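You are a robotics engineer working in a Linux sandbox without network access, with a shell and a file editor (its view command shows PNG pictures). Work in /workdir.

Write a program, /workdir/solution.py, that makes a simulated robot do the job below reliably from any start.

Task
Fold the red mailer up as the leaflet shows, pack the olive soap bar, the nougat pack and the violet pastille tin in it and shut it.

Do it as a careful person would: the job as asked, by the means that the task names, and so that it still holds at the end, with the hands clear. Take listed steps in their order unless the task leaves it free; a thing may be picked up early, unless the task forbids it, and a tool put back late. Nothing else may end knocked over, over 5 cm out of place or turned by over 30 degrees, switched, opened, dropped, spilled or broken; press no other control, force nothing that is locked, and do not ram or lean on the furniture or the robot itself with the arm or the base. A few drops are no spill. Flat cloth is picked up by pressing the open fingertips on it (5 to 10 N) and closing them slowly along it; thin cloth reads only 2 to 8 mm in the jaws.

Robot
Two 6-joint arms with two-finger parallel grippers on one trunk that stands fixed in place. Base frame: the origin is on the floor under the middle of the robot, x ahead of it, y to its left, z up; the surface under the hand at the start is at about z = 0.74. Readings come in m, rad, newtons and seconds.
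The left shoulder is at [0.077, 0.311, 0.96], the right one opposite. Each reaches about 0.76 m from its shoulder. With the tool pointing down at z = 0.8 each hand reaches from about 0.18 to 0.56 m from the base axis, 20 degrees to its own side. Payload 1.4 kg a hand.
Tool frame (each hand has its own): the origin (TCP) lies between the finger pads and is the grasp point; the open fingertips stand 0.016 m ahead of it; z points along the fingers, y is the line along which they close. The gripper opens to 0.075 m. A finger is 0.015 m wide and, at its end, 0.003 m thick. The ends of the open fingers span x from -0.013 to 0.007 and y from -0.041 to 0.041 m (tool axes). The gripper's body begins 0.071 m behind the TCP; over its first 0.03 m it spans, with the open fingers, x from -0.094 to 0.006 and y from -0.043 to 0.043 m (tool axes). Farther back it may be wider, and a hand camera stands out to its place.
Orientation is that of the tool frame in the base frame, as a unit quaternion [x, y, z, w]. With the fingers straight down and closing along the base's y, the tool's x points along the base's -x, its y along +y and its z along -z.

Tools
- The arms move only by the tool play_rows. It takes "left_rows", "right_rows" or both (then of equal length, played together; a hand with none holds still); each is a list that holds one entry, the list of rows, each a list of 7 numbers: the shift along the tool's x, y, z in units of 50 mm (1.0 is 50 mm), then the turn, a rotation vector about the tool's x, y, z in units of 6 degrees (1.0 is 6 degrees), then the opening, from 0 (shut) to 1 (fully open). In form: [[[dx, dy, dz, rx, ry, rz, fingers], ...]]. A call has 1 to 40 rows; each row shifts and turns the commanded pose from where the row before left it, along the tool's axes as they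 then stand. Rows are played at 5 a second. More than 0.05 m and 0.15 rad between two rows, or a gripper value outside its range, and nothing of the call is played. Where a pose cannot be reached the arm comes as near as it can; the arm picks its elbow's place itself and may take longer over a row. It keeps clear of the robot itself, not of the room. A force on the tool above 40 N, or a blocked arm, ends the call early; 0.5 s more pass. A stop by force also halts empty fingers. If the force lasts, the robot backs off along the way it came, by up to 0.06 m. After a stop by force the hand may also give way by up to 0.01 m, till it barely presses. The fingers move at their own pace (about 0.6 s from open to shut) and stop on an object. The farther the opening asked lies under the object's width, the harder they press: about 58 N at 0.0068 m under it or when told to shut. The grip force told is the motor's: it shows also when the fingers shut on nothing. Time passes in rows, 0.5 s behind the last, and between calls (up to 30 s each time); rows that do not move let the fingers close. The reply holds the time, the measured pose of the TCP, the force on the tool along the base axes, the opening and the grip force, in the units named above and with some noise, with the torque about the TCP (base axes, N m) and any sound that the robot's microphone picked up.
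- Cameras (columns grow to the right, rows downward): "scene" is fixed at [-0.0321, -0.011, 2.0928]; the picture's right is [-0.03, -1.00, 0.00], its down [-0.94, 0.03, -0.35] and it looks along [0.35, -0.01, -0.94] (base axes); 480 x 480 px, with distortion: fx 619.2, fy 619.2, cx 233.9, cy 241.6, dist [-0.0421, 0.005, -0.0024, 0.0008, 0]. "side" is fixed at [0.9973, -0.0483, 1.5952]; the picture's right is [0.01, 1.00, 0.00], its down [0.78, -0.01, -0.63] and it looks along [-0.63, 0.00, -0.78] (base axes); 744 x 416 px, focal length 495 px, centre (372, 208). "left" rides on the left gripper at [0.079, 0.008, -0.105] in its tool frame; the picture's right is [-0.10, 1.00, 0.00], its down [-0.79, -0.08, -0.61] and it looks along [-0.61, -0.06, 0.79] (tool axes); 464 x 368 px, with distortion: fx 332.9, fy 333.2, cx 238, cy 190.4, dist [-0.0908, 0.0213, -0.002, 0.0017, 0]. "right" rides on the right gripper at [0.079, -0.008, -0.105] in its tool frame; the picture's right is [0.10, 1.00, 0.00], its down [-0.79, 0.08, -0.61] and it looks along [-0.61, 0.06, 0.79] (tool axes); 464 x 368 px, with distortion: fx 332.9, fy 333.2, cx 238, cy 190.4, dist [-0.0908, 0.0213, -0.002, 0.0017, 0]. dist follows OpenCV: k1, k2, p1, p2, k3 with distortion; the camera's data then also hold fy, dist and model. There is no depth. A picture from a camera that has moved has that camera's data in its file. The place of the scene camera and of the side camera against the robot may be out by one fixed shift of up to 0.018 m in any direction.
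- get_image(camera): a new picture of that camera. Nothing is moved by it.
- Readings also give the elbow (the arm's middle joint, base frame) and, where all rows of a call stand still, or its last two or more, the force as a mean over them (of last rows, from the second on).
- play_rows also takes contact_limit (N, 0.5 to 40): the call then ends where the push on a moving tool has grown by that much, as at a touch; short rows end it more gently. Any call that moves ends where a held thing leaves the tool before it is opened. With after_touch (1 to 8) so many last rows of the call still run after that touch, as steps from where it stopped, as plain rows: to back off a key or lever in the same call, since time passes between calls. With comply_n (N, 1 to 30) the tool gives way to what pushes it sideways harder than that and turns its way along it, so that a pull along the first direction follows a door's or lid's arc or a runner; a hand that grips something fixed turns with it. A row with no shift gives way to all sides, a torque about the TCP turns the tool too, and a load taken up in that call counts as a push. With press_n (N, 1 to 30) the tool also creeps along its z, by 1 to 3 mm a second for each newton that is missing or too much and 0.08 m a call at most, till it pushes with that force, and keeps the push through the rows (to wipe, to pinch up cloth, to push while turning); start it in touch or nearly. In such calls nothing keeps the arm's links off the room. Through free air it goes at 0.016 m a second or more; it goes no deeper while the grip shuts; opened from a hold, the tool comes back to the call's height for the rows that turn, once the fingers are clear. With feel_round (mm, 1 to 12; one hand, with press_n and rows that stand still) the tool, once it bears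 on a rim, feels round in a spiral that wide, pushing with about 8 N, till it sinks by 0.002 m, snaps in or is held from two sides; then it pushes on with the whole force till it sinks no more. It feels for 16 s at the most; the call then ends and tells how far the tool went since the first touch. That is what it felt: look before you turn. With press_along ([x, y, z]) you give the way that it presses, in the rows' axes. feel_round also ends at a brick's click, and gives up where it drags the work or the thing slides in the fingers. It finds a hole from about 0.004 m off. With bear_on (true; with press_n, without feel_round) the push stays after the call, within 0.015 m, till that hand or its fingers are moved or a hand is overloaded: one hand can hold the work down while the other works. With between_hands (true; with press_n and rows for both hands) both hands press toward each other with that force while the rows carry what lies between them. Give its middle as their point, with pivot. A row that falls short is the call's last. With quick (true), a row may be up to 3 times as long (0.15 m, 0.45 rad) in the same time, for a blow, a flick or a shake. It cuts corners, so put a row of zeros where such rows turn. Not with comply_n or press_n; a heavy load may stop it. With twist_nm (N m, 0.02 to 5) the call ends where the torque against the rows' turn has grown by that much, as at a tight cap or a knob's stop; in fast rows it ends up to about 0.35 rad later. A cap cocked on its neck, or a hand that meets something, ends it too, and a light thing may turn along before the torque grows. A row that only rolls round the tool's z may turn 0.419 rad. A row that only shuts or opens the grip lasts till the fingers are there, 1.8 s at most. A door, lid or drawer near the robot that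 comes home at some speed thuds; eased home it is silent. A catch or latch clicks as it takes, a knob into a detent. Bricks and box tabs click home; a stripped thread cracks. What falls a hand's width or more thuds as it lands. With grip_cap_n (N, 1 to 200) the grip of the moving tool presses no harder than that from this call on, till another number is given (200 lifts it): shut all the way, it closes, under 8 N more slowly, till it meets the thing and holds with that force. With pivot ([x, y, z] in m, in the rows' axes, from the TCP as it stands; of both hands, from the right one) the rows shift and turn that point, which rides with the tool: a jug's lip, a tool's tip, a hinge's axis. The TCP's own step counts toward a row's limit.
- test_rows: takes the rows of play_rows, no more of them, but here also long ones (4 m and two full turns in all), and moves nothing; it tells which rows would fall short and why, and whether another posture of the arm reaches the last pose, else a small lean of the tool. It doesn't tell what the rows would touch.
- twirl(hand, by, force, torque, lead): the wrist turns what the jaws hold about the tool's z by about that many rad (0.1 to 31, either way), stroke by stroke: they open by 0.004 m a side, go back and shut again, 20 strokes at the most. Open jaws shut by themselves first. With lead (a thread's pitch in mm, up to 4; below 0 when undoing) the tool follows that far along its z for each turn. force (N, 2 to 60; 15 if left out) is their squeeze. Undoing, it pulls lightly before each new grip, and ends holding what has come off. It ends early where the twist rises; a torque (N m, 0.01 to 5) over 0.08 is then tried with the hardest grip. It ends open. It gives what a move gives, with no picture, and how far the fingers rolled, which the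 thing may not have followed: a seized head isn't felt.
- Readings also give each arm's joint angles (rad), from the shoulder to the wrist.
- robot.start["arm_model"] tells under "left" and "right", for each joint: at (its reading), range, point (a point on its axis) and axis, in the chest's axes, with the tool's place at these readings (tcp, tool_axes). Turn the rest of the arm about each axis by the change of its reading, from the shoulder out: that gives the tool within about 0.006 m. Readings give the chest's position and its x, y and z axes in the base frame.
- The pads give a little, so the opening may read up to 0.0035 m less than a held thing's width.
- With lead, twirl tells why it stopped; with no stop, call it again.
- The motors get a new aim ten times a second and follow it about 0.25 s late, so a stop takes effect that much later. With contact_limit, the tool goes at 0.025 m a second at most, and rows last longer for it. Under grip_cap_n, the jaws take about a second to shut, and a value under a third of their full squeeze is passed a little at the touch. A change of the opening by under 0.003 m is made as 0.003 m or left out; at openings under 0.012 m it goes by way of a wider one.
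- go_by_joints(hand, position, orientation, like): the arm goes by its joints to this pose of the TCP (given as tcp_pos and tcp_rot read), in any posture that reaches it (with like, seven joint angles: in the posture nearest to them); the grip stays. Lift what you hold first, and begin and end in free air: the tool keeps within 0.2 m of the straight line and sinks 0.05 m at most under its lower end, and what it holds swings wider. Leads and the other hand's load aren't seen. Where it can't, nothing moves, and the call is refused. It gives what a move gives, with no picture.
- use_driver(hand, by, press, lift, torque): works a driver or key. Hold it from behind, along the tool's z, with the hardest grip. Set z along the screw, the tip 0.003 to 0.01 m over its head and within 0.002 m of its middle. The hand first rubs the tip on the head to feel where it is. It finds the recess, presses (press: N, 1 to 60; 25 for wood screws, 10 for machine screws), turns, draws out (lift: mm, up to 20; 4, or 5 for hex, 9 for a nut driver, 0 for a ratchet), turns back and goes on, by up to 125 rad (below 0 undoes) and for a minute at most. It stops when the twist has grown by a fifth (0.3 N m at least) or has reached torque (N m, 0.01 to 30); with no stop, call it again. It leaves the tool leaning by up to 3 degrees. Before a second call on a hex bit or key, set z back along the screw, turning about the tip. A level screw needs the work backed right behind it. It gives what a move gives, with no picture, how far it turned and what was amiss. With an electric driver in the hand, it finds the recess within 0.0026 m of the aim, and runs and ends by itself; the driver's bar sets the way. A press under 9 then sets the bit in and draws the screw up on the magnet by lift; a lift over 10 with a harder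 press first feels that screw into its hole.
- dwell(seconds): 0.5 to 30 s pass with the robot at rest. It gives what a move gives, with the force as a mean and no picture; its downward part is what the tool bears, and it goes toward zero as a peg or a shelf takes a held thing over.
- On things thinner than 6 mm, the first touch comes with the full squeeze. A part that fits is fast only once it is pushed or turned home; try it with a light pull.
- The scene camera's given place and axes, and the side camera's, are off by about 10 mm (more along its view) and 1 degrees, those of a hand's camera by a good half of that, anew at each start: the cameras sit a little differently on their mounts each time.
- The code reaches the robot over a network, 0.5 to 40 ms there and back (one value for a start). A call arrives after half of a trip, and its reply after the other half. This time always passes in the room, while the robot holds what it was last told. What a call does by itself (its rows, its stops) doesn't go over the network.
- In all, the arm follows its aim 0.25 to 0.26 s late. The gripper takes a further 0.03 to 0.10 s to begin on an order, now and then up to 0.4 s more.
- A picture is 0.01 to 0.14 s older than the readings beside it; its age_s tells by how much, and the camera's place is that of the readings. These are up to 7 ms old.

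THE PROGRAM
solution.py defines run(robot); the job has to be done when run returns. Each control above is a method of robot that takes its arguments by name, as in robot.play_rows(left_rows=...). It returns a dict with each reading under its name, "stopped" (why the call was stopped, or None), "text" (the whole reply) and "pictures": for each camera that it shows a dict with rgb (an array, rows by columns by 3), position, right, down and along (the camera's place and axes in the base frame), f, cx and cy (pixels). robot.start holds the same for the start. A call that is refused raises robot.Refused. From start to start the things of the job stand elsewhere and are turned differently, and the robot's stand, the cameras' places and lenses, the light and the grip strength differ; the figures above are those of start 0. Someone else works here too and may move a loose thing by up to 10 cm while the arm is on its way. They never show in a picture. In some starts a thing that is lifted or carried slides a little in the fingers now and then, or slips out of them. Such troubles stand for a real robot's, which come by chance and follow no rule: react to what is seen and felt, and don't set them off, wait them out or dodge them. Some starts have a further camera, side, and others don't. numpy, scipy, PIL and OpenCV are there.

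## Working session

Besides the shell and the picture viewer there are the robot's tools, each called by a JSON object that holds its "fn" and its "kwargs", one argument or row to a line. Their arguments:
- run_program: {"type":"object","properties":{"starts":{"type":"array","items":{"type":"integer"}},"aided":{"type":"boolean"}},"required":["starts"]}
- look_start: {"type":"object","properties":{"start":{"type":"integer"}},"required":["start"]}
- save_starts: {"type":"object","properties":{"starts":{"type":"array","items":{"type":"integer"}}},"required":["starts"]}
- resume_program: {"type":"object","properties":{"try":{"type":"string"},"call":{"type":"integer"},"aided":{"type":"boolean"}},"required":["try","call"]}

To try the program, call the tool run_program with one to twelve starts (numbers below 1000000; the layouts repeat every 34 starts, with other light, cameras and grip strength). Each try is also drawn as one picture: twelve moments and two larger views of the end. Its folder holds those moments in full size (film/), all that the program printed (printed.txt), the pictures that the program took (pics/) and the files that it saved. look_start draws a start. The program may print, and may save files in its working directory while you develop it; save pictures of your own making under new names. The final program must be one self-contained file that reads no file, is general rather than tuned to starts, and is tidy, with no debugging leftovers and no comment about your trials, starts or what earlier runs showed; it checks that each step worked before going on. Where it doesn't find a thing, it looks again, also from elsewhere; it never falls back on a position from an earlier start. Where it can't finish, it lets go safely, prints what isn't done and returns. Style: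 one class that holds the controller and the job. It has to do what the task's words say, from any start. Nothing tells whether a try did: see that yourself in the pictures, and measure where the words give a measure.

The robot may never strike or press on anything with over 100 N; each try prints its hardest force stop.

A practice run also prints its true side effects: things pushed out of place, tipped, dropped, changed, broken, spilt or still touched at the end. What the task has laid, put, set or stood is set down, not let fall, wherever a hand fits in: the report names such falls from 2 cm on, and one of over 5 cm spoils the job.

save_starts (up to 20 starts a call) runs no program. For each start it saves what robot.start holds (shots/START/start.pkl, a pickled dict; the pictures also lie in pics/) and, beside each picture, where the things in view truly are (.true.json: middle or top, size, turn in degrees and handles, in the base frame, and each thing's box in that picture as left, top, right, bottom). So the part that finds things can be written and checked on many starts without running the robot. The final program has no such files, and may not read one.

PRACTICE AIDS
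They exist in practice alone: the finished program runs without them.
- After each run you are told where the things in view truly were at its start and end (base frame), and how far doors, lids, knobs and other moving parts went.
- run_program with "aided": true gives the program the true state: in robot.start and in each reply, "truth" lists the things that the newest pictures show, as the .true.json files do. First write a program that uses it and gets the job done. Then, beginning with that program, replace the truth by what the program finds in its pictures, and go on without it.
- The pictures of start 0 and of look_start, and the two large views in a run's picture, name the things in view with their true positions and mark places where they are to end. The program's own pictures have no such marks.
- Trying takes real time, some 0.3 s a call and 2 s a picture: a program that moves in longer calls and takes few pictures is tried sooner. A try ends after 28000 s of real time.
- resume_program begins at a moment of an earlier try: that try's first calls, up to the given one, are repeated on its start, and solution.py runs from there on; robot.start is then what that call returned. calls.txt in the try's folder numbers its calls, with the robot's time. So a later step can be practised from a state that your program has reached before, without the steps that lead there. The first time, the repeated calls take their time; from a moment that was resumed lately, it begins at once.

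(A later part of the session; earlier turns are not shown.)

```bash
cd /workdir && wc -l src/*.py && cat src/00_head.py src/10_arm.py
```

```text
   172 src/00_head.py
   201 src/10_arm.py
    22 src/15_hand.py
   110 src/17_route.py
   211 src/20_see.py
    95 src/22_track.py
   124 src/25_table.py
   144 src/30_cal.py
   226 src/40_fold.py
    62 src/42_plan.py
   195 src/45_goods.py
   295 src/50_steps.py
   107 src/60_job.py
  1964 total
"""Folds the red mailer as its leaflet shows, packs the three goods into it and shuts it.

Places on the mailer are given in its own frame: a runs from the middle of the floor toward the lid, b to the left,
z up from the table. Angles are in degrees unless they are joint angles.
"""
import collections
import contextlib
import functools
import itertools
import re

import cv2
import numpy as np
from scipy.ndimage import binary_fill_holes, distance_transform_edt, map_coordinates, median_filter, minimum_filter
from scipy.optimize import least_squares, minimize
from scipy.spatial import ConvexHull, KDTree
from scipy.spatial.transform import Rotation

TABLE = 0.74
CARD = 0.003
SIDE = {'left': 1.0, 'right': -1.0}
OTHER = {'left': 'right', 'right': 'left'}

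# The arm: joint ranges (the elbow is never quite stretched), link masses (kg), the motors' stiffness (N m per rad), and
# how far each joint gives under load unseen by its motor (rad per N m).
JOINT_LOW = np.array([-2.583, -1.536, 0.55, -1.536, 0.035, -2.059])
JOINT_HIGH = np.array([3.019, 2.059, 3.054, 1.536, 3.107, 2.059])
LINK_MASS = np.array([1.2, 1.0, 0.4, 0.8])
JOINT_STIFFNESS = np.array([55.0, 78.0, 54.0, 14.0, 11.5, 11.5])
JOINT_GIVE = np.radians([0.0, 0.06, 0.1, 0.35, 0.0, 0.0])
ON_ARM = np.insert(np.eye(5)[1:], 1, [(0, 0.6, 0.4, 0, 0), (0, 0.3, 0.7, 0, 0)], axis=0)
TOOL_DOWN = np.diag([-1.0, 1.0, -1.0])
TIP = np.array([0.001, 0.0, 0.016])
WRIST_TO_TIP = np.array([0.044, 0.0, 0.1663]) + TIP
JAW = 0.075
FREE = np.zeros(3)
UP = np.array([0.0, 0.0, 1.0])

# The goods: width and length, and their colours against the table's (log of red/green, green/blue and green).
GOODS = {
    'soap bar': (0.046, 0.07, [(-0.28, 0.14, 0.0)]),
    'pastille tin': (0.05, 0.05, [(0.05, -0.62, -0.1), (0.1, -0.95, -0.5)]),
    'nougat pack': (0.032, 0.095, [(-0.15, -0.2, 0.4), (0.13, 0.27, 0.15)]),
}
THICK = 0.017
# How each is packed: its place (a, b) on the floor, the heading of its length, the tool's pitch, the tilt that keeps
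# the hand off the walls, and the grip (N). The tuck flap needs room along the front, the wings along the sides.
PACKING = {
    'soap bar': (0.003, 0.046, 0, 33, 18, 10),
    'pastille tin': (-0.017, -0.03, 0, 20, 0, 10),
    'nougat pack': (0.032, -0.027, 90, 18, 22, 6.5),
}
# What each step asks of the place where it is done, in their order: the mailer's possible headings, how far it turns
# from there, how far left of the bare strip's middle it should be, whether the lid stands up, the hand at work, the pose
# of the hand that holds, and the hardest poses of the one at work. A pose is a, b, z (mm), yaw, pitch and roll. A step
# on the right side is given as its mirror image on the left.
EARS = (range(-16, 17, 4), [0], 0, True, 'left', [(-54, 20, 39, 90, 25, 0), (-54, 20, 109, 90, 25, 0)],
        [(83, 170, 36, 0, 0, -62), (83, 134, 18, 0, 0, -62), (-92, 159, 34, 0, 0, -62)])
WALL = (range(-8, 25, 4), [0], 0, True, 'left', [(-54, -50, 109, 90, 40, 0), (-54, -50, 39, 90, 40, 0)],
        [(8, 235, 2, 18, -12, -12), (107, 162, 153, -10, 0, -62), (-22, 209, 80, 0, 33, -51), (0, 79, 28, 0, 33, 14)])
WING = (range(-12, 21, 4), [0], 0, True, 'left', [(-54, -50, 109, 90, 40, 0), (-54, -50, 39, 90, 40, 0)],
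        [(79, 167, 141, 0, 0, -62), (26, 50, 122, 36, 0, -62), (-8, 170, 165, 16, 0, -62)])
STATIONS = {
    'blank': (range(-78, -53, 4), [-8, 8], 0.06, False, 'left', [(139, -26, 73, 90, 22, 40), (97, 0, 3, 90, 22, 40)],
              [(-135, 30, 2, 72, -12, -12), (-109, 15, 44, 72, -12, -12), (-72, 23, 6, 71, -8, -16), (-88, 22, 58, 91, 37, -41),
               (96, 19, 164, 90, 38, -30)]),
    'overbend': (range(-115, -94, 5), [0, 15, 30, 45], 0.06, False, 'left', [], [(-22, 30, 22, 90, 38, 57), (-54, 30, 39, 90, 38, 0)]),
    'back': (range(-40, -14, 5), [-45, -30, -15, 0, 15], 0.03, False, 'right', [(0, 196, 83, 0, 15, 0), (0, 196, 3, 0, 15, 0)],
             [(181, -160, 89, 10, 0, 62), (187, -85, 80, 10, 0, 62), (-14, -40, 45, 10, 0, 35)]),
    'left ears': EARS, 'right ears': EARS, 'right wall': WALL, 'left wall': WALL,
    'packing': (range(-12, 13, 4), [0], 0, True, 'left', [(32, -21, 25, 90, 18, -22), (13, -21, 108, 90, 18, -22)],
                [(0, 51, 25, 0, 33, 18), (0, 35, 108, 0, 33, 18), (-19, -25, 100, 0, 20, 0)]),
    'left wing': WING, 'right wing': WING,
    'lid': (range(-8, 17, 4), [0], 0, False, 'left', [], [(54, 56, 238, -90, 36, 0), (42, 15, 172, -90, 36, 78), (-10, 15, 161, -90, 36, 73)]),
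}


def turn(axis, degrees):
    """Rotation matrix about an axis, given as 'x', 'y', 'z' or a unit vector."""
    axis = np.eye(3)['xyz'.index(axis)] if isinstance(axis, str) else np.asarray(axis, float)
    return cv2.Rodrigues(axis * np.radians(degrees))[0]


def about(axis, angles):
    """Rotation matrices about axis 0, 1 or 2, one for each of the angles (rad)."""
    i, j = (axis + 1) % 3, (axis + 2) % 3
    matrices = np.zeros((*np.shape(angles), 3, 3))
    matrices[..., axis, axis] = 1
    matrices[..., i, i] = matrices[..., j, j] = np.cos(angles)
    matrices[..., j, i] = np.sin(angles)
    matrices[..., i, j] = -matrices[..., j, i]
    return matrices


def spin(vector):
    """Rotation matrix of a rotation vector."""
    return cv2.Rodrigues(np.asarray(vector, float))[0]


def spin_of(matrix):
    """Rotation vector of a rotation matrix."""
    return Rotation.from_matrix(matrix).as_rotvec()


def wrap(degrees, period=360.0):
    return (degrees + period / 2) % period - period / 2


def cutting_pattern():
    """Each panel's parent, the way (a, b) it points from its crease, the crease's place and its outline, in metres."""
    def whole(half):
        return half + [(a, -b) for a, b in reversed(half) if b]

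    notch = [(-106.6, 0), (-108.3, 6), (-112.6, 9.6), (-117.2, 10.5)]
    panels = {
        'floor': (None, (-1, 0), -54, whole([(-54, 93.3), (54, 93.3)])),
        'front': ('floor', (-1, 0), 54, whole(notch + [(-117.2, 90), (-54, 90)])),
        'back': ('floor', (1, 0), 54, whole([(54, 90), (117, 90)])),
        'lid': ('back', (1, 0), 117, whole([(117, 82), (221.6, 82)])),
        'flap': ('lid', (1, 0), 221.6,
                 whole([(221.6, 77.7), (259, 77.7), (270, 74.2), (277.3, 65.6), (279.5, 56.4)])),
    }
    ear = [(56.8, 90), (56.8, 136), (61, 140.1), (99.3, 140.1), (113.6, 114.8), (115.2, 90)]
    halves = {
        'front ear': ('front', 90, [(-a, b) for a, b in ear]),
        'back ear': ('back', 90, ear),
        'outer': ('floor', 93.3, [(-55.8, 93.3), (-55.8, 157.5), (55.8, 157.5), (55.8, 93.3)]),
        'top': ('{} outer', 156.3, [(-51.8, 156.3), (-51.6, 163), (51.6, 163), (51.8, 156.3)]),
        'inner': ('{} top', 163, [(-51.6, 163), (-48.5, 223.8), (48.5, 223.8), (51.6, 163)]),
        'wing': ('lid', 82, [(118.3, 82), (119.7, 90), (124.8, 101), (134, 113.2), (148, 125.8), (164.2, 136.3),
                             (197, 136.3), (216, 82)]),
    }
    for (side, sign), (name, (parent, crease, outline)) in itertools.product(SIDE.items(), halves.items()):
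        panels[f'{side} {name}'] = (parent.format(side), (0, sign), crease, [(a, sign * b) for a, b in outline])
    return {name: (parent, np.array([*way, 0.0]), crease / 1000, np.array([(a, b, 0.0) for a, b in outline]) / 1000)
            for name, (parent, way, crease, outline) in panels.items()}


PANELS = cutting_pattern()


class Hindered(Exception):
    """One attempt at a step went wrong."""


class MailerJob:
    def __init__(self, robot):
        self.robot = robot
        self.reading = robot.start
        self.offset = {hand: np.zeros(6) for hand in SIDE}
        self.base = {hand: (np.zeros(3), np.eye(3)) for hand in SIDE}
        self.sent = {hand: self.read_pose(hand) for hand in SIDE}
        self.trim = dict.fromkeys(SIDE, np.zeros(6))
        self.goal = {hand: (*self.pose(hand), self.width(hand) / JAW, FREE) for hand in SIDE}
        self.stations = {}
        self.seating = None
        self.load = None
        self.latched = dict.fromkeys(SIDE, False)
        self.mount = {}
        for name, picture in robot.start['pictures'].items():
            place, axes = self.stated_pose(picture)
            tip, tool = self.read_pose(name) if name in SIDE else (np.zeros(3), np.eye(3))
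            self.mount[name] = (tool.T @ (place - tip), tool.T @ axes)
        self.fixed = [name for name in self.mount if name not in SIDE]
        self.box = np.zeros(3)
        self.fold = dict.fromkeys(PANELS, 0.0)
        self.rim = self.rim_points()
        self.wood = {}
        self.near, self.left, self.right, self.far = 0.0, 0.7, -0.7, np.array([(-1.0, 1.2), (1.0, 1.2)])
        self.goods, self.packed = {}, {}
        self.chance = np.random.default_rng(0)

    # ------------------------------------------------------------------ the arms' geometry

    @staticmethod
    def forward(hand, joints):
        """Fingertip, tool axes and the places of shoulder, elbow, both wrist joints and the motor that juts out there."""
        s, joints = SIDE[hand], np.moveaxis(joints, -1, 0)
        axes = about(2, -s * joints[0])
        shoulder = np.array([0.06, 0.3 * s, 0.96]) + axes @ [0.02, 0, 0]
        axes = axes @ about(1, joints[1])
        elbow = shoulder + axes @ [0, 0, 0.264]
        axes = axes @ about(1, joints[2] - np.pi / 2)
        knuckle = elbow + axes @ [0.245, 0, 0.06]
        axes = axes @ about(1, joints[3] - np.pi / 2)
        wrist, motor = knuckle + axes @ [0, 0, -0.074], knuckle + axes @ [0.085, 0, -0.074]
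        axes = axes @ about(0, s * (joints[4] - np.pi / 2)) @ about(2, s * joints[5]) @ TOOL_DOWN
        return wrist + axes @ WRIST_TO_TIP, axes, np.stack([shoulder, elbow, knuckle, wrist, motor], axis=-2)

    @staticmethod
    def inverse(hand, tip, axes):
        """Joint angles for a pose, or for the nearest that the arm stretches to, and by how much (rad) it falls short."""
        s, crook = SIDE[hand], np.arctan2(0.06, 0.245)
        x, y, z = np.moveaxis(tip - axes @ WRIST_TO_TIP - [0.06, 0.3 * s, 0.96], -1, 0)
        swing = np.arctan2(y, x)
        rest = about(2, -swing) @ axes @ TOOL_DOWN
        pitch = np.arctan2(rest[..., 0, 2], rest[..., 2, 2])
        lean = -np.arcsin(np.clip(rest[..., 1, 2], -1, 1))
        roll = np.arctan2(rest[..., 1, 0], rest[..., 1, 1])
        out, up = np.hypot(x, y) - 0.02 + 0.074 * np.sin(pitch), z + 0.074 * np.cos(pitch)
        upper, lower = 0.264, np.hypot(0.245, 0.06)
        cosine = (out ** 2 + up ** 2 - upper ** 2 - lower ** 2) / (2 * upper * lower)
        bend = np.arccos(np.clip(cosine, -1, np.cos(JOINT_LOW[2] - crook)))
        lift = np.arctan2(out, up) - np.arctan2(lower * np.sin(bend), upper + lower * np.cos(bend))
        joints = [-s * swing, lift, bend + crook, pitch + np.pi - lift - bend - crook, np.pi / 2 + s * lean, s * roll]
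        return np.stack(joints, axis=-1), 3 * np.abs(cosine - np.cos(bend))

    def sag(self, hand, joints):
        """How far the links hang beyond their motors under their own weight."""
        _, axes, chain = self.forward(hand, joints)
        chain[..., 4, :] = chain[..., 3, :] + axes @ [0.02, 0, 0.12]
        out = (chain * about(2, -SIDE[hand] * joints[..., 0])[..., None, :, 0]).sum(axis=-1)
        centres, torque = (out[..., :-1] + out[..., 1:]) / 2, np.zeros(joints.shape)
        for i in range(3):
            torque[..., i + 1] = 9.81 * (centres[..., i:] - out[..., i, None]) @ LINK_MASS[i:]
        return JOINT_GIVE * torque

    def read_joints(self, hand):
        return np.delete(self.reading[f'{hand}_joint angles'], 2)

    def read_pose(self, hand):
        """The fingertip's pose as the motors tell it."""
        return self.forward(hand, self.read_joints(hand))[:2]

    def true_pose(self, hand, joints):
        """The fingertip's true pose at these angles of the motors."""
        tip, axes, _ = self.forward(hand, joints + self.offset[hand] + self.sag(hand, joints))
        shift, tilt = self.base[hand]
        return shift + tilt @ tip, tilt @ axes

    def pose(self, hand):
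        return self.true_pose(hand, self.read_joints(hand))

    def motor_joints(self, hand, tip, axes):
        """The motors' angles that bring the fingertip truly to a pose, and the least room (rad) to any limit."""
        shift, tilt = self.base[hand]
        joints, short = self.inverse(hand, (tip - shift) @ tilt, tilt.T @ axes)
        joints = joints - self.offset[hand] - self.sag(hand, joints)
        return joints, np.minimum(joints - JOINT_LOW, JOINT_HIGH - joints).min(axis=-1) - short

    # ------------------------------------------------------------------ moving

    def take(self, reply):
        if 'left_tcp_pos' in reply:
            self.reading = reply
        if self.seating and 'click' in str(reply.get('heard')):
            self.latched[self.seating] = True
        return reply

    def force(self, hand):
        return np.array(self.reading[f'{hand}_ft_force'])

    def width(self, hand):
        return self.reading[f'{hand}_grip_width']

    def wait(self, seconds):
        self.take(self.robot.dwell(seconds=seconds))

    def command(self, hand, tip, axes, force):
        """The pose to ask of the soft motors so that the fingertip truly comes to this one and pushes with a force."""
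        joints = self.motor_joints(hand, tip, axes)[0] + self.trim[hand]
        if np.any(force):
            tip = self.forward(hand, joints)[0]
            torque = np.array([(self.forward(hand, joints + 1e-5 * unit)[0] - tip) @ force for unit in np.eye(6)]) / 1e-5
            joints = joints + torque * (1 / JOINT_STIFFNESS + JOINT_GIVE)
        return self.forward(hand, np.clip(joints, JOINT_LOW + 0.005, JOINT_HIGH - 0.005))[:2]

    def rows(self, paths):
        """For paths of equal length: each hand's rows, the pose that each row asks for, and the pose that it serves."""
        rows, asked, served = {hand: [] for hand in paths}, {hand: [self.sent[hand]] for hand in paths}, []
        for index, poses in enumerate(zip(*paths.values())):
            steps = []
            for hand, (tip, axes, opening, force) in zip(paths, poses):
                (was_tip, was_axes), (tip, axes) = asked[hand][-1], self.command(hand, tip, axes, force)
                centre = was_tip - was_axes @ TIP
                steps.append((hand, was_axes, centre, was_axes.T @ (tip - axes @ TIP - centre),
                              spin_of(was_axes.T @ axes), float(np.clip(opening, 0, 1))))
            parts = 1 + int(max(max(np.linalg.norm(step[3]) / 0.048, np.linalg.norm(step[4]) / 0.145) for step in steps))
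            served += [index] * parts
            for (hand, axes, centre, shift, rotation, opening), part in itertools.product(steps, range(parts)):
                rows[hand].append([*(spin(-rotation * part / parts) @ shift / parts / 0.05).tolist(),
                                   *(np.degrees(rotation) / parts / 6).tolist(), opening])
                turned = axes @ spin(rotation * (part + 1) / parts)
                asked[hand].append((centre + axes @ shift * (part + 1) / parts + turned @ TIP, turned))
        return rows, asked, served

    def play(self, paths, lives=4, **options):
        """Plays a list of poses (tip, axes, opening, force) for each hand, one a row.

        It goes on after a row that falls short, and where only card has slid from the jaws."""
        length = max(map(len, paths.values()))
        paths = {hand: [(*pose, FREE)[:4] for pose in path + path[-1:] * (length - len(path))]
                 for hand, path in paths.items()}
        rows, asked, served = self.rows(paths)
        for first in range(0, len(served), 40):
            reply = self.take(self.robot.play_rows(**{f'{hand}_rows': [rows[hand][first:first + 40]] for hand in rows},
                                                   **options))
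            early = reply['stopped'] or ''.join(re.findall(r'out of reach.*', reply['text']))
            row = re.search(r'row (\d+)', early)
            done = min(first + (int(row[1]) if row else 40), len(served))
            for hand in paths:
                self.sent[hand], self.goal[hand] = asked[hand][done], paths[hand][served[done - 1]]
            if not early:
                continue
            rest = {hand: path[served[done - 1] + 1:] for hand, path in paths.items()}
            if reply['stopped']:
                self.sent = {hand: self.read_pose(hand) for hand in SIDE}
                rest = {hand: [self.goal[hand], *rest.get(hand, [])] for hand in SIDE}
            if not lives or reply['stopped'] and (self.load or 'left the tool' not in early):
                self.sent = {hand: self.read_pose(hand) for hand in SIDE}
                self.goal = {hand: (*self.pose(hand), self.goal[hand][2], FREE) for hand in SIDE}
                raise Hindered(early)
            if all(rest.values()):
                self.play(rest, lives - 1, **options)
            return

    def line(self, hand, way, step=0.02, swing=6.0):
        """Poses along straight lines through the way's poses; None, or a part left out, keeps what was."""
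        tip, axes, opening, force = self.goal[hand]
        path = []
        for pose in way:
            to_tip, to_axes, to_opening, to_force = (
                old if new is None else new for old, new in itertools.zip_longest((tip, axes, opening, force), pose))
            rotation = spin_of(axes.T @ to_axes)
            count = int(np.ceil(max(np.linalg.norm(to_tip - tip) / step, np.linalg.norm(to_force - force) / 4,
                                    np.degrees(np.linalg.norm(rotation)) / swing, 1) - 1e-6))
            path += [(tip + (to_tip - tip) * t, axes @ spin(rotation * t), opening + (to_opening - opening) * t,
                      force + (to_force - force) * t) for t in np.arange(1, count + 1) / count]
            tip, axes, opening, force = np.array(to_tip, float), to_axes, to_opening, np.array(to_force, float)
        return path

    def move(self, hand, *way, step=0.02, **options):
        self.play({hand: self.line(hand, way, step)}, **options)

    def shift(self, hand, by, step=0.02):
        """Eases off any force and moves the hand straight."""
        self.move(hand, (None, None, None, FREE), (self.goal[hand][0] + by,), step=step)

    def grip(self, hand, opening, **options):
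        tip, axes, _, force = self.goal[hand]
        self.play({hand: [(tip, axes, opening, force)] * 2}, **options)

    def settle(self, hand, within=0.0012):
        """In free air: trims the command, joint by joint, till the hand has truly come to its goal."""
        tip, axes = self.goal[hand][:2]
        wanted, before = self.motor_joints(hand, tip, axes)[0], np.inf
        for _ in range(5):
            miss, joints = np.linalg.norm(tip - self.pose(hand)[0]), self.read_joints(hand)
            if miss < within:
                return
            if miss > 0.018:
                self.sent[hand], self.trim[hand] = self.read_pose(hand), np.zeros(6)
            else:
                stuck = np.abs(joints - before) < 0.0015
                step = wanted - joints + stuck * np.clip(wanted - joints, -0.006, 0.006)
                self.trim[hand] = np.clip(self.trim[hand] + step, -0.05, 0.05)
            before = joints
            self.play({hand: [self.goal[hand]]})
        if np.linalg.norm(tip - self.pose(hand)[0]) > 0.008:
            raise Hindered(f'the {hand} hand does not get to its place')

    def catch_up(self, hand, way, most=8.0):
        """Under load: pushes harder along a way till the hand is at its goal."""
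        for _ in range(3):
            lag, force = (self.goal[hand][0] - self.pose(hand)[0]) @ way, self.goal[hand][3]
            if abs(lag) < 0.003 or (force @ way) * np.sign(lag) >= most:
                break
            self.move(hand, (None, None, None, force + way * np.clip(180 * lag, -3, 3)))

    def aim(self, yaw=0.0, pitch=0.0, roll=0.0):
        """Tool axes as lean gives them, in the mailer's frame."""
        return self.lean(yaw + self.box[2], pitch, roll)
```

```bash
cd /workdir && cat src/15_hand.py src/17_route.py
```

```text
    # ------------------------------------------------------------------ the hand's shape

    @staticmethod
    def finger_points(opening):
        """Points on both fingers, in tool axes from between the tips."""
        back = np.arange(0, 0.0661, 0.003)
        wide = np.interp(back, [0, 0.03, 0.048, 0.06, 0.066], [0.015, 0.036, 0.055, 0.075, 0.098])
        thick = np.interp(back, [0, 0.025, 0.05, 0.066], [0.0025, 0.007, 0.014, 0.021])
        return np.array([(0.005 - w * i, side * (opening * JAW / 2 + t * j + 1e-6), -s)
                         for s, w, t in zip(back, wide, thick) for i in np.linspace(0, 1, 5) for j in (0, 1)
                         for side in (-1, 1)])

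    @staticmethod
    @functools.cache
    def body_points():
        """Points on the gripper's body, the wrist and the camera's arm, in tool axes from between the tips."""
        block = itertools.product(np.linspace(-0.095, 0.005, 7), np.linspace(-0.043, 0.043, 6), (-0.075, -0.1, -0.117))
        ring = [(np.cos(t), np.sin(t)) for t in np.arange(8) * np.pi / 4]
        wrist = [(-0.045 + 0.033 * c, 0.033 * s, -z) for c, s in ring for z in (0.135, 0.16, 0.185, 0.21)]
        arm = [(x, 0.02 * c, -0.135 + 0.02 * s) for c, s in ring for x in (0.0, 0.025, 0.05, 0.075, 0.1)]
        return np.array([*block, *wrist, *arm])


    # ------------------------------------------------------------------ finding a way

    def card_points(self, box=None, fold=None):
        """Points all over the mailer."""
        return np.vstack([np.linspace(self.rim[name][0], self.rim[name][0].mean(axis=0), 12).reshape(-1, 3) @ axes.T + origin
                          for name, (axes, origin) in self.frames(box, fold).items()])

    @staticmethod
    def free_space(*things):
        """A function that tells how far points are from the robot's trunk and from things given as points."""
        cell, corner, shape = 0.008, np.array([0.0, -0.72, TABLE]), (110, 180, 44)

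        def cells(points):
            return tuple(np.moveaxis(np.clip(np.round((points - corner) / cell).astype(int), 0, np.array(shape) - 1), -1, 0))

        free = np.ones(shape, bool)
        free[cells(np.vstack(things))] = free[:21, 36:145, 10:17] = False
        distance = distance_transform_edt(free, sampling=cell).astype('f')
        return lambda points: distance[cells(points)]

    def surroundings(self, without=None):
        """The free space round the mailer, the goods but one, and all else."""
        return self.free_space(self.clutter(without), self.card_points())

    def ease(self, hand, tip, axes, space):
        """How easily (rad) a hand takes poses; below zero where it can't, or where its body would touch something."""
        joints, room = self.motor_joints(hand, tip, axes)
        body = tip[..., None, :] + self.body_points()[::2] @ np.swapaxes(axes, -1, -2)
        links = self.forward(hand, joints + self.offset[hand])[2][..., 2:, :]
        clear = np.minimum(space(body).min(axis=-1), space(links).min(axis=-1) - 0.04)
        return np.min([room, 12 * (clear - 0.007), 50 * (body[..., 2].min(axis=-1) - TABLE - 0.004)], axis=0)

    def apart(self, joints):
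        """How far the two arms keep from each other at these angles of their motors."""
        (left, radii), (right, _) = (self.bulk(hand, joints[hand]) for hand in SIDE)
        gaps = np.linalg.norm(left[..., :, None, :] - right[..., None, :, :], axis=-1) - radii[:, None] - radii
        return gaps.min(axis=(-1, -2))

    def bulk(self, hand, joints):
        """Centres and radii of the balls by which the robot keeps its arms apart."""
        tip, axes, chain = self.forward(hand, joints)
        on_hand = np.array([(-0.045, 0, -0.13), (-0.045, 0, -0.09), (-0.08, 0, -0.09), (-0.01, 0, -0.09), (0.04, 0, -0.13),
                            (0.08, 0, -0.125), (-0.02, 0, -0.045), (0, 0, -0.01)])
        centres = np.concatenate([ON_ARM @ chain, tip[..., None, :] + on_hand @ np.swapaxes(axes, -1, -2)], axis=-2)
        return centres, np.array([40, 40, 40, 68, 68, 37, 53, 53, 30, 30, 18, 18, 22, 16]) / 1000

    def clearance(self, hand, joints, opening, space):
        """How far the arm keeps from everything at each set of the motors' angles, limits of the joints included."""
        shift, tilt = self.base[hand]
        tip, axes, chain = self.forward(hand, joints + self.offset[hand])
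        shell = np.vstack([self.finger_points(opening)[::13], self.body_points()[::3]])
        if self.load and self.load[0] == hand:
            shell = np.vstack([shell, self.load[1][::2]])
        points = (tip[..., None, :] + shell @ np.swapaxes(axes, -1, -2)) @ tilt.T + shift
        links = ON_ARM @ chain @ tilt.T + shift
        mine, radii = self.bulk(hand, joints)
        apart = self.apart({hand: joints, OTHER[hand]: self.inverse(OTHER[hand], *self.sent[OTHER[hand]])[0]})
        folded = np.linalg.norm(mine[..., 6:, None, :] - np.linspace(chain[..., 0, :], chain[..., 1, :], 4, axis=-2)[
            ..., None, :, :], axis=-1) - radii[6:, None] - 0.04
        room = np.minimum(joints - JOINT_LOW, JOINT_HIGH - joints).min(axis=-1)
        return np.min([space(points).min(axis=-1), points[..., 2].min(axis=-1) - TABLE, space(links).min(axis=-1) - 0.04,
                       apart, folded.min(axis=(-1, -2)), 0.015 + room / 3], axis=0)

    def route(self, hand, end, margin=0.04):
        """Poses along a smooth way through the joints to a pose, bent so that it keeps clear of everything."""
        first, last = (self.motor_joints(hand, *pose[:2])[0] for pose in (self.goal[hand], end))
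        space, opening = self.surroundings(), max(self.goal[hand][2], end[2])
        t = np.linspace(0, 1, 31)[:, None]
        bows = np.sin(np.pi * t * [1, 2, 3]) / [1, 2, 3]

        def judge(bends):
            ways = first + t * (last - first) + bows @ bends
            steps = np.linalg.norm(np.gradient(ways, axis=-2) * [1, 1, 1, 0.5, 0.4, 0.2], axis=-1)
            clear = self.clearance(hand, ways, opening, space)
            return ways, (steps + 400 * (steps + 0.02) * np.maximum(1 - clear / margin, 0) ** 3).sum(axis=-1), clear

        way, cost, clear = judge(np.zeros((3, 6)))
        wanted = np.minimum(min(clear[0], clear[-1]) - 0.004 + 0.3 * np.minimum(t, 1 - t)[:, 0], 0.7 * margin)
        for spread in (0.25, 0.45, 0.7):
            if (clear >= wanted).all():
                break
            mean = np.zeros((3, 6))
            for _ in range(7):
                trials = np.vstack([mean + spread * self.chance.normal(size=(79, 3, 6)), [mean]])
                ways, costs, clears = judge(trials)
                best = np.argsort(costs)[:10]
                mean, spread = trials[best].mean(axis=0), 0.02 + trials[best].std(axis=0)
                if costs[best[0]] < cost:
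                    way, cost, clear = ways[best[0]], costs[best[0]], clears[best[0]]
        if clear.min() < min(0.008, clear[0] - 0.005, clear[-1] - 0.005):
            raise Hindered(f'the {hand} hand finds no clear way')
        poses = [self.true_pose(hand, joints) for joints in way]
        pace = np.cumsum([0] + [max(np.linalg.norm(b[0] - a[0]) / np.clip(gap, 0.02, 0.04),
                                    np.linalg.norm(spin_of(a[1].T @ b[1])) / 0.13, 1e-6)
                                for a, b, gap in zip(poses, poses[1:], clear)])
        marks = np.linspace(0, pace[-1], int(pace[-1]) + 2)[1:]
        return [(*self.true_pose(hand, joints), end[2], FREE)
                for joints in np.array([np.interp(marks, pace, column) for column in way.T]).T]

    def travel(self, hand, pose, approach=FREE):
        """Goes by a clear way to where the approach begins, and from there straight on to a pose."""
        tips = np.linspace(pose[0] - approach, pose[0], 2 + int(np.linalg.norm(approach) / 0.02))
        self.play({hand: self.route(hand, (tips[0], *pose[1:])) + [(tip, *pose[1:3]) for tip in tips]})

    def park(self, *hands):
        for hand in hands:
            place = np.array([0.25, 0.44 * SIDE[hand], 0.97])
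            if np.linalg.norm(self.goal[hand][0] - place) > 0.001:
                self.travel(hand, (place, TOOL_DOWN, self.goal[hand][2]))
```

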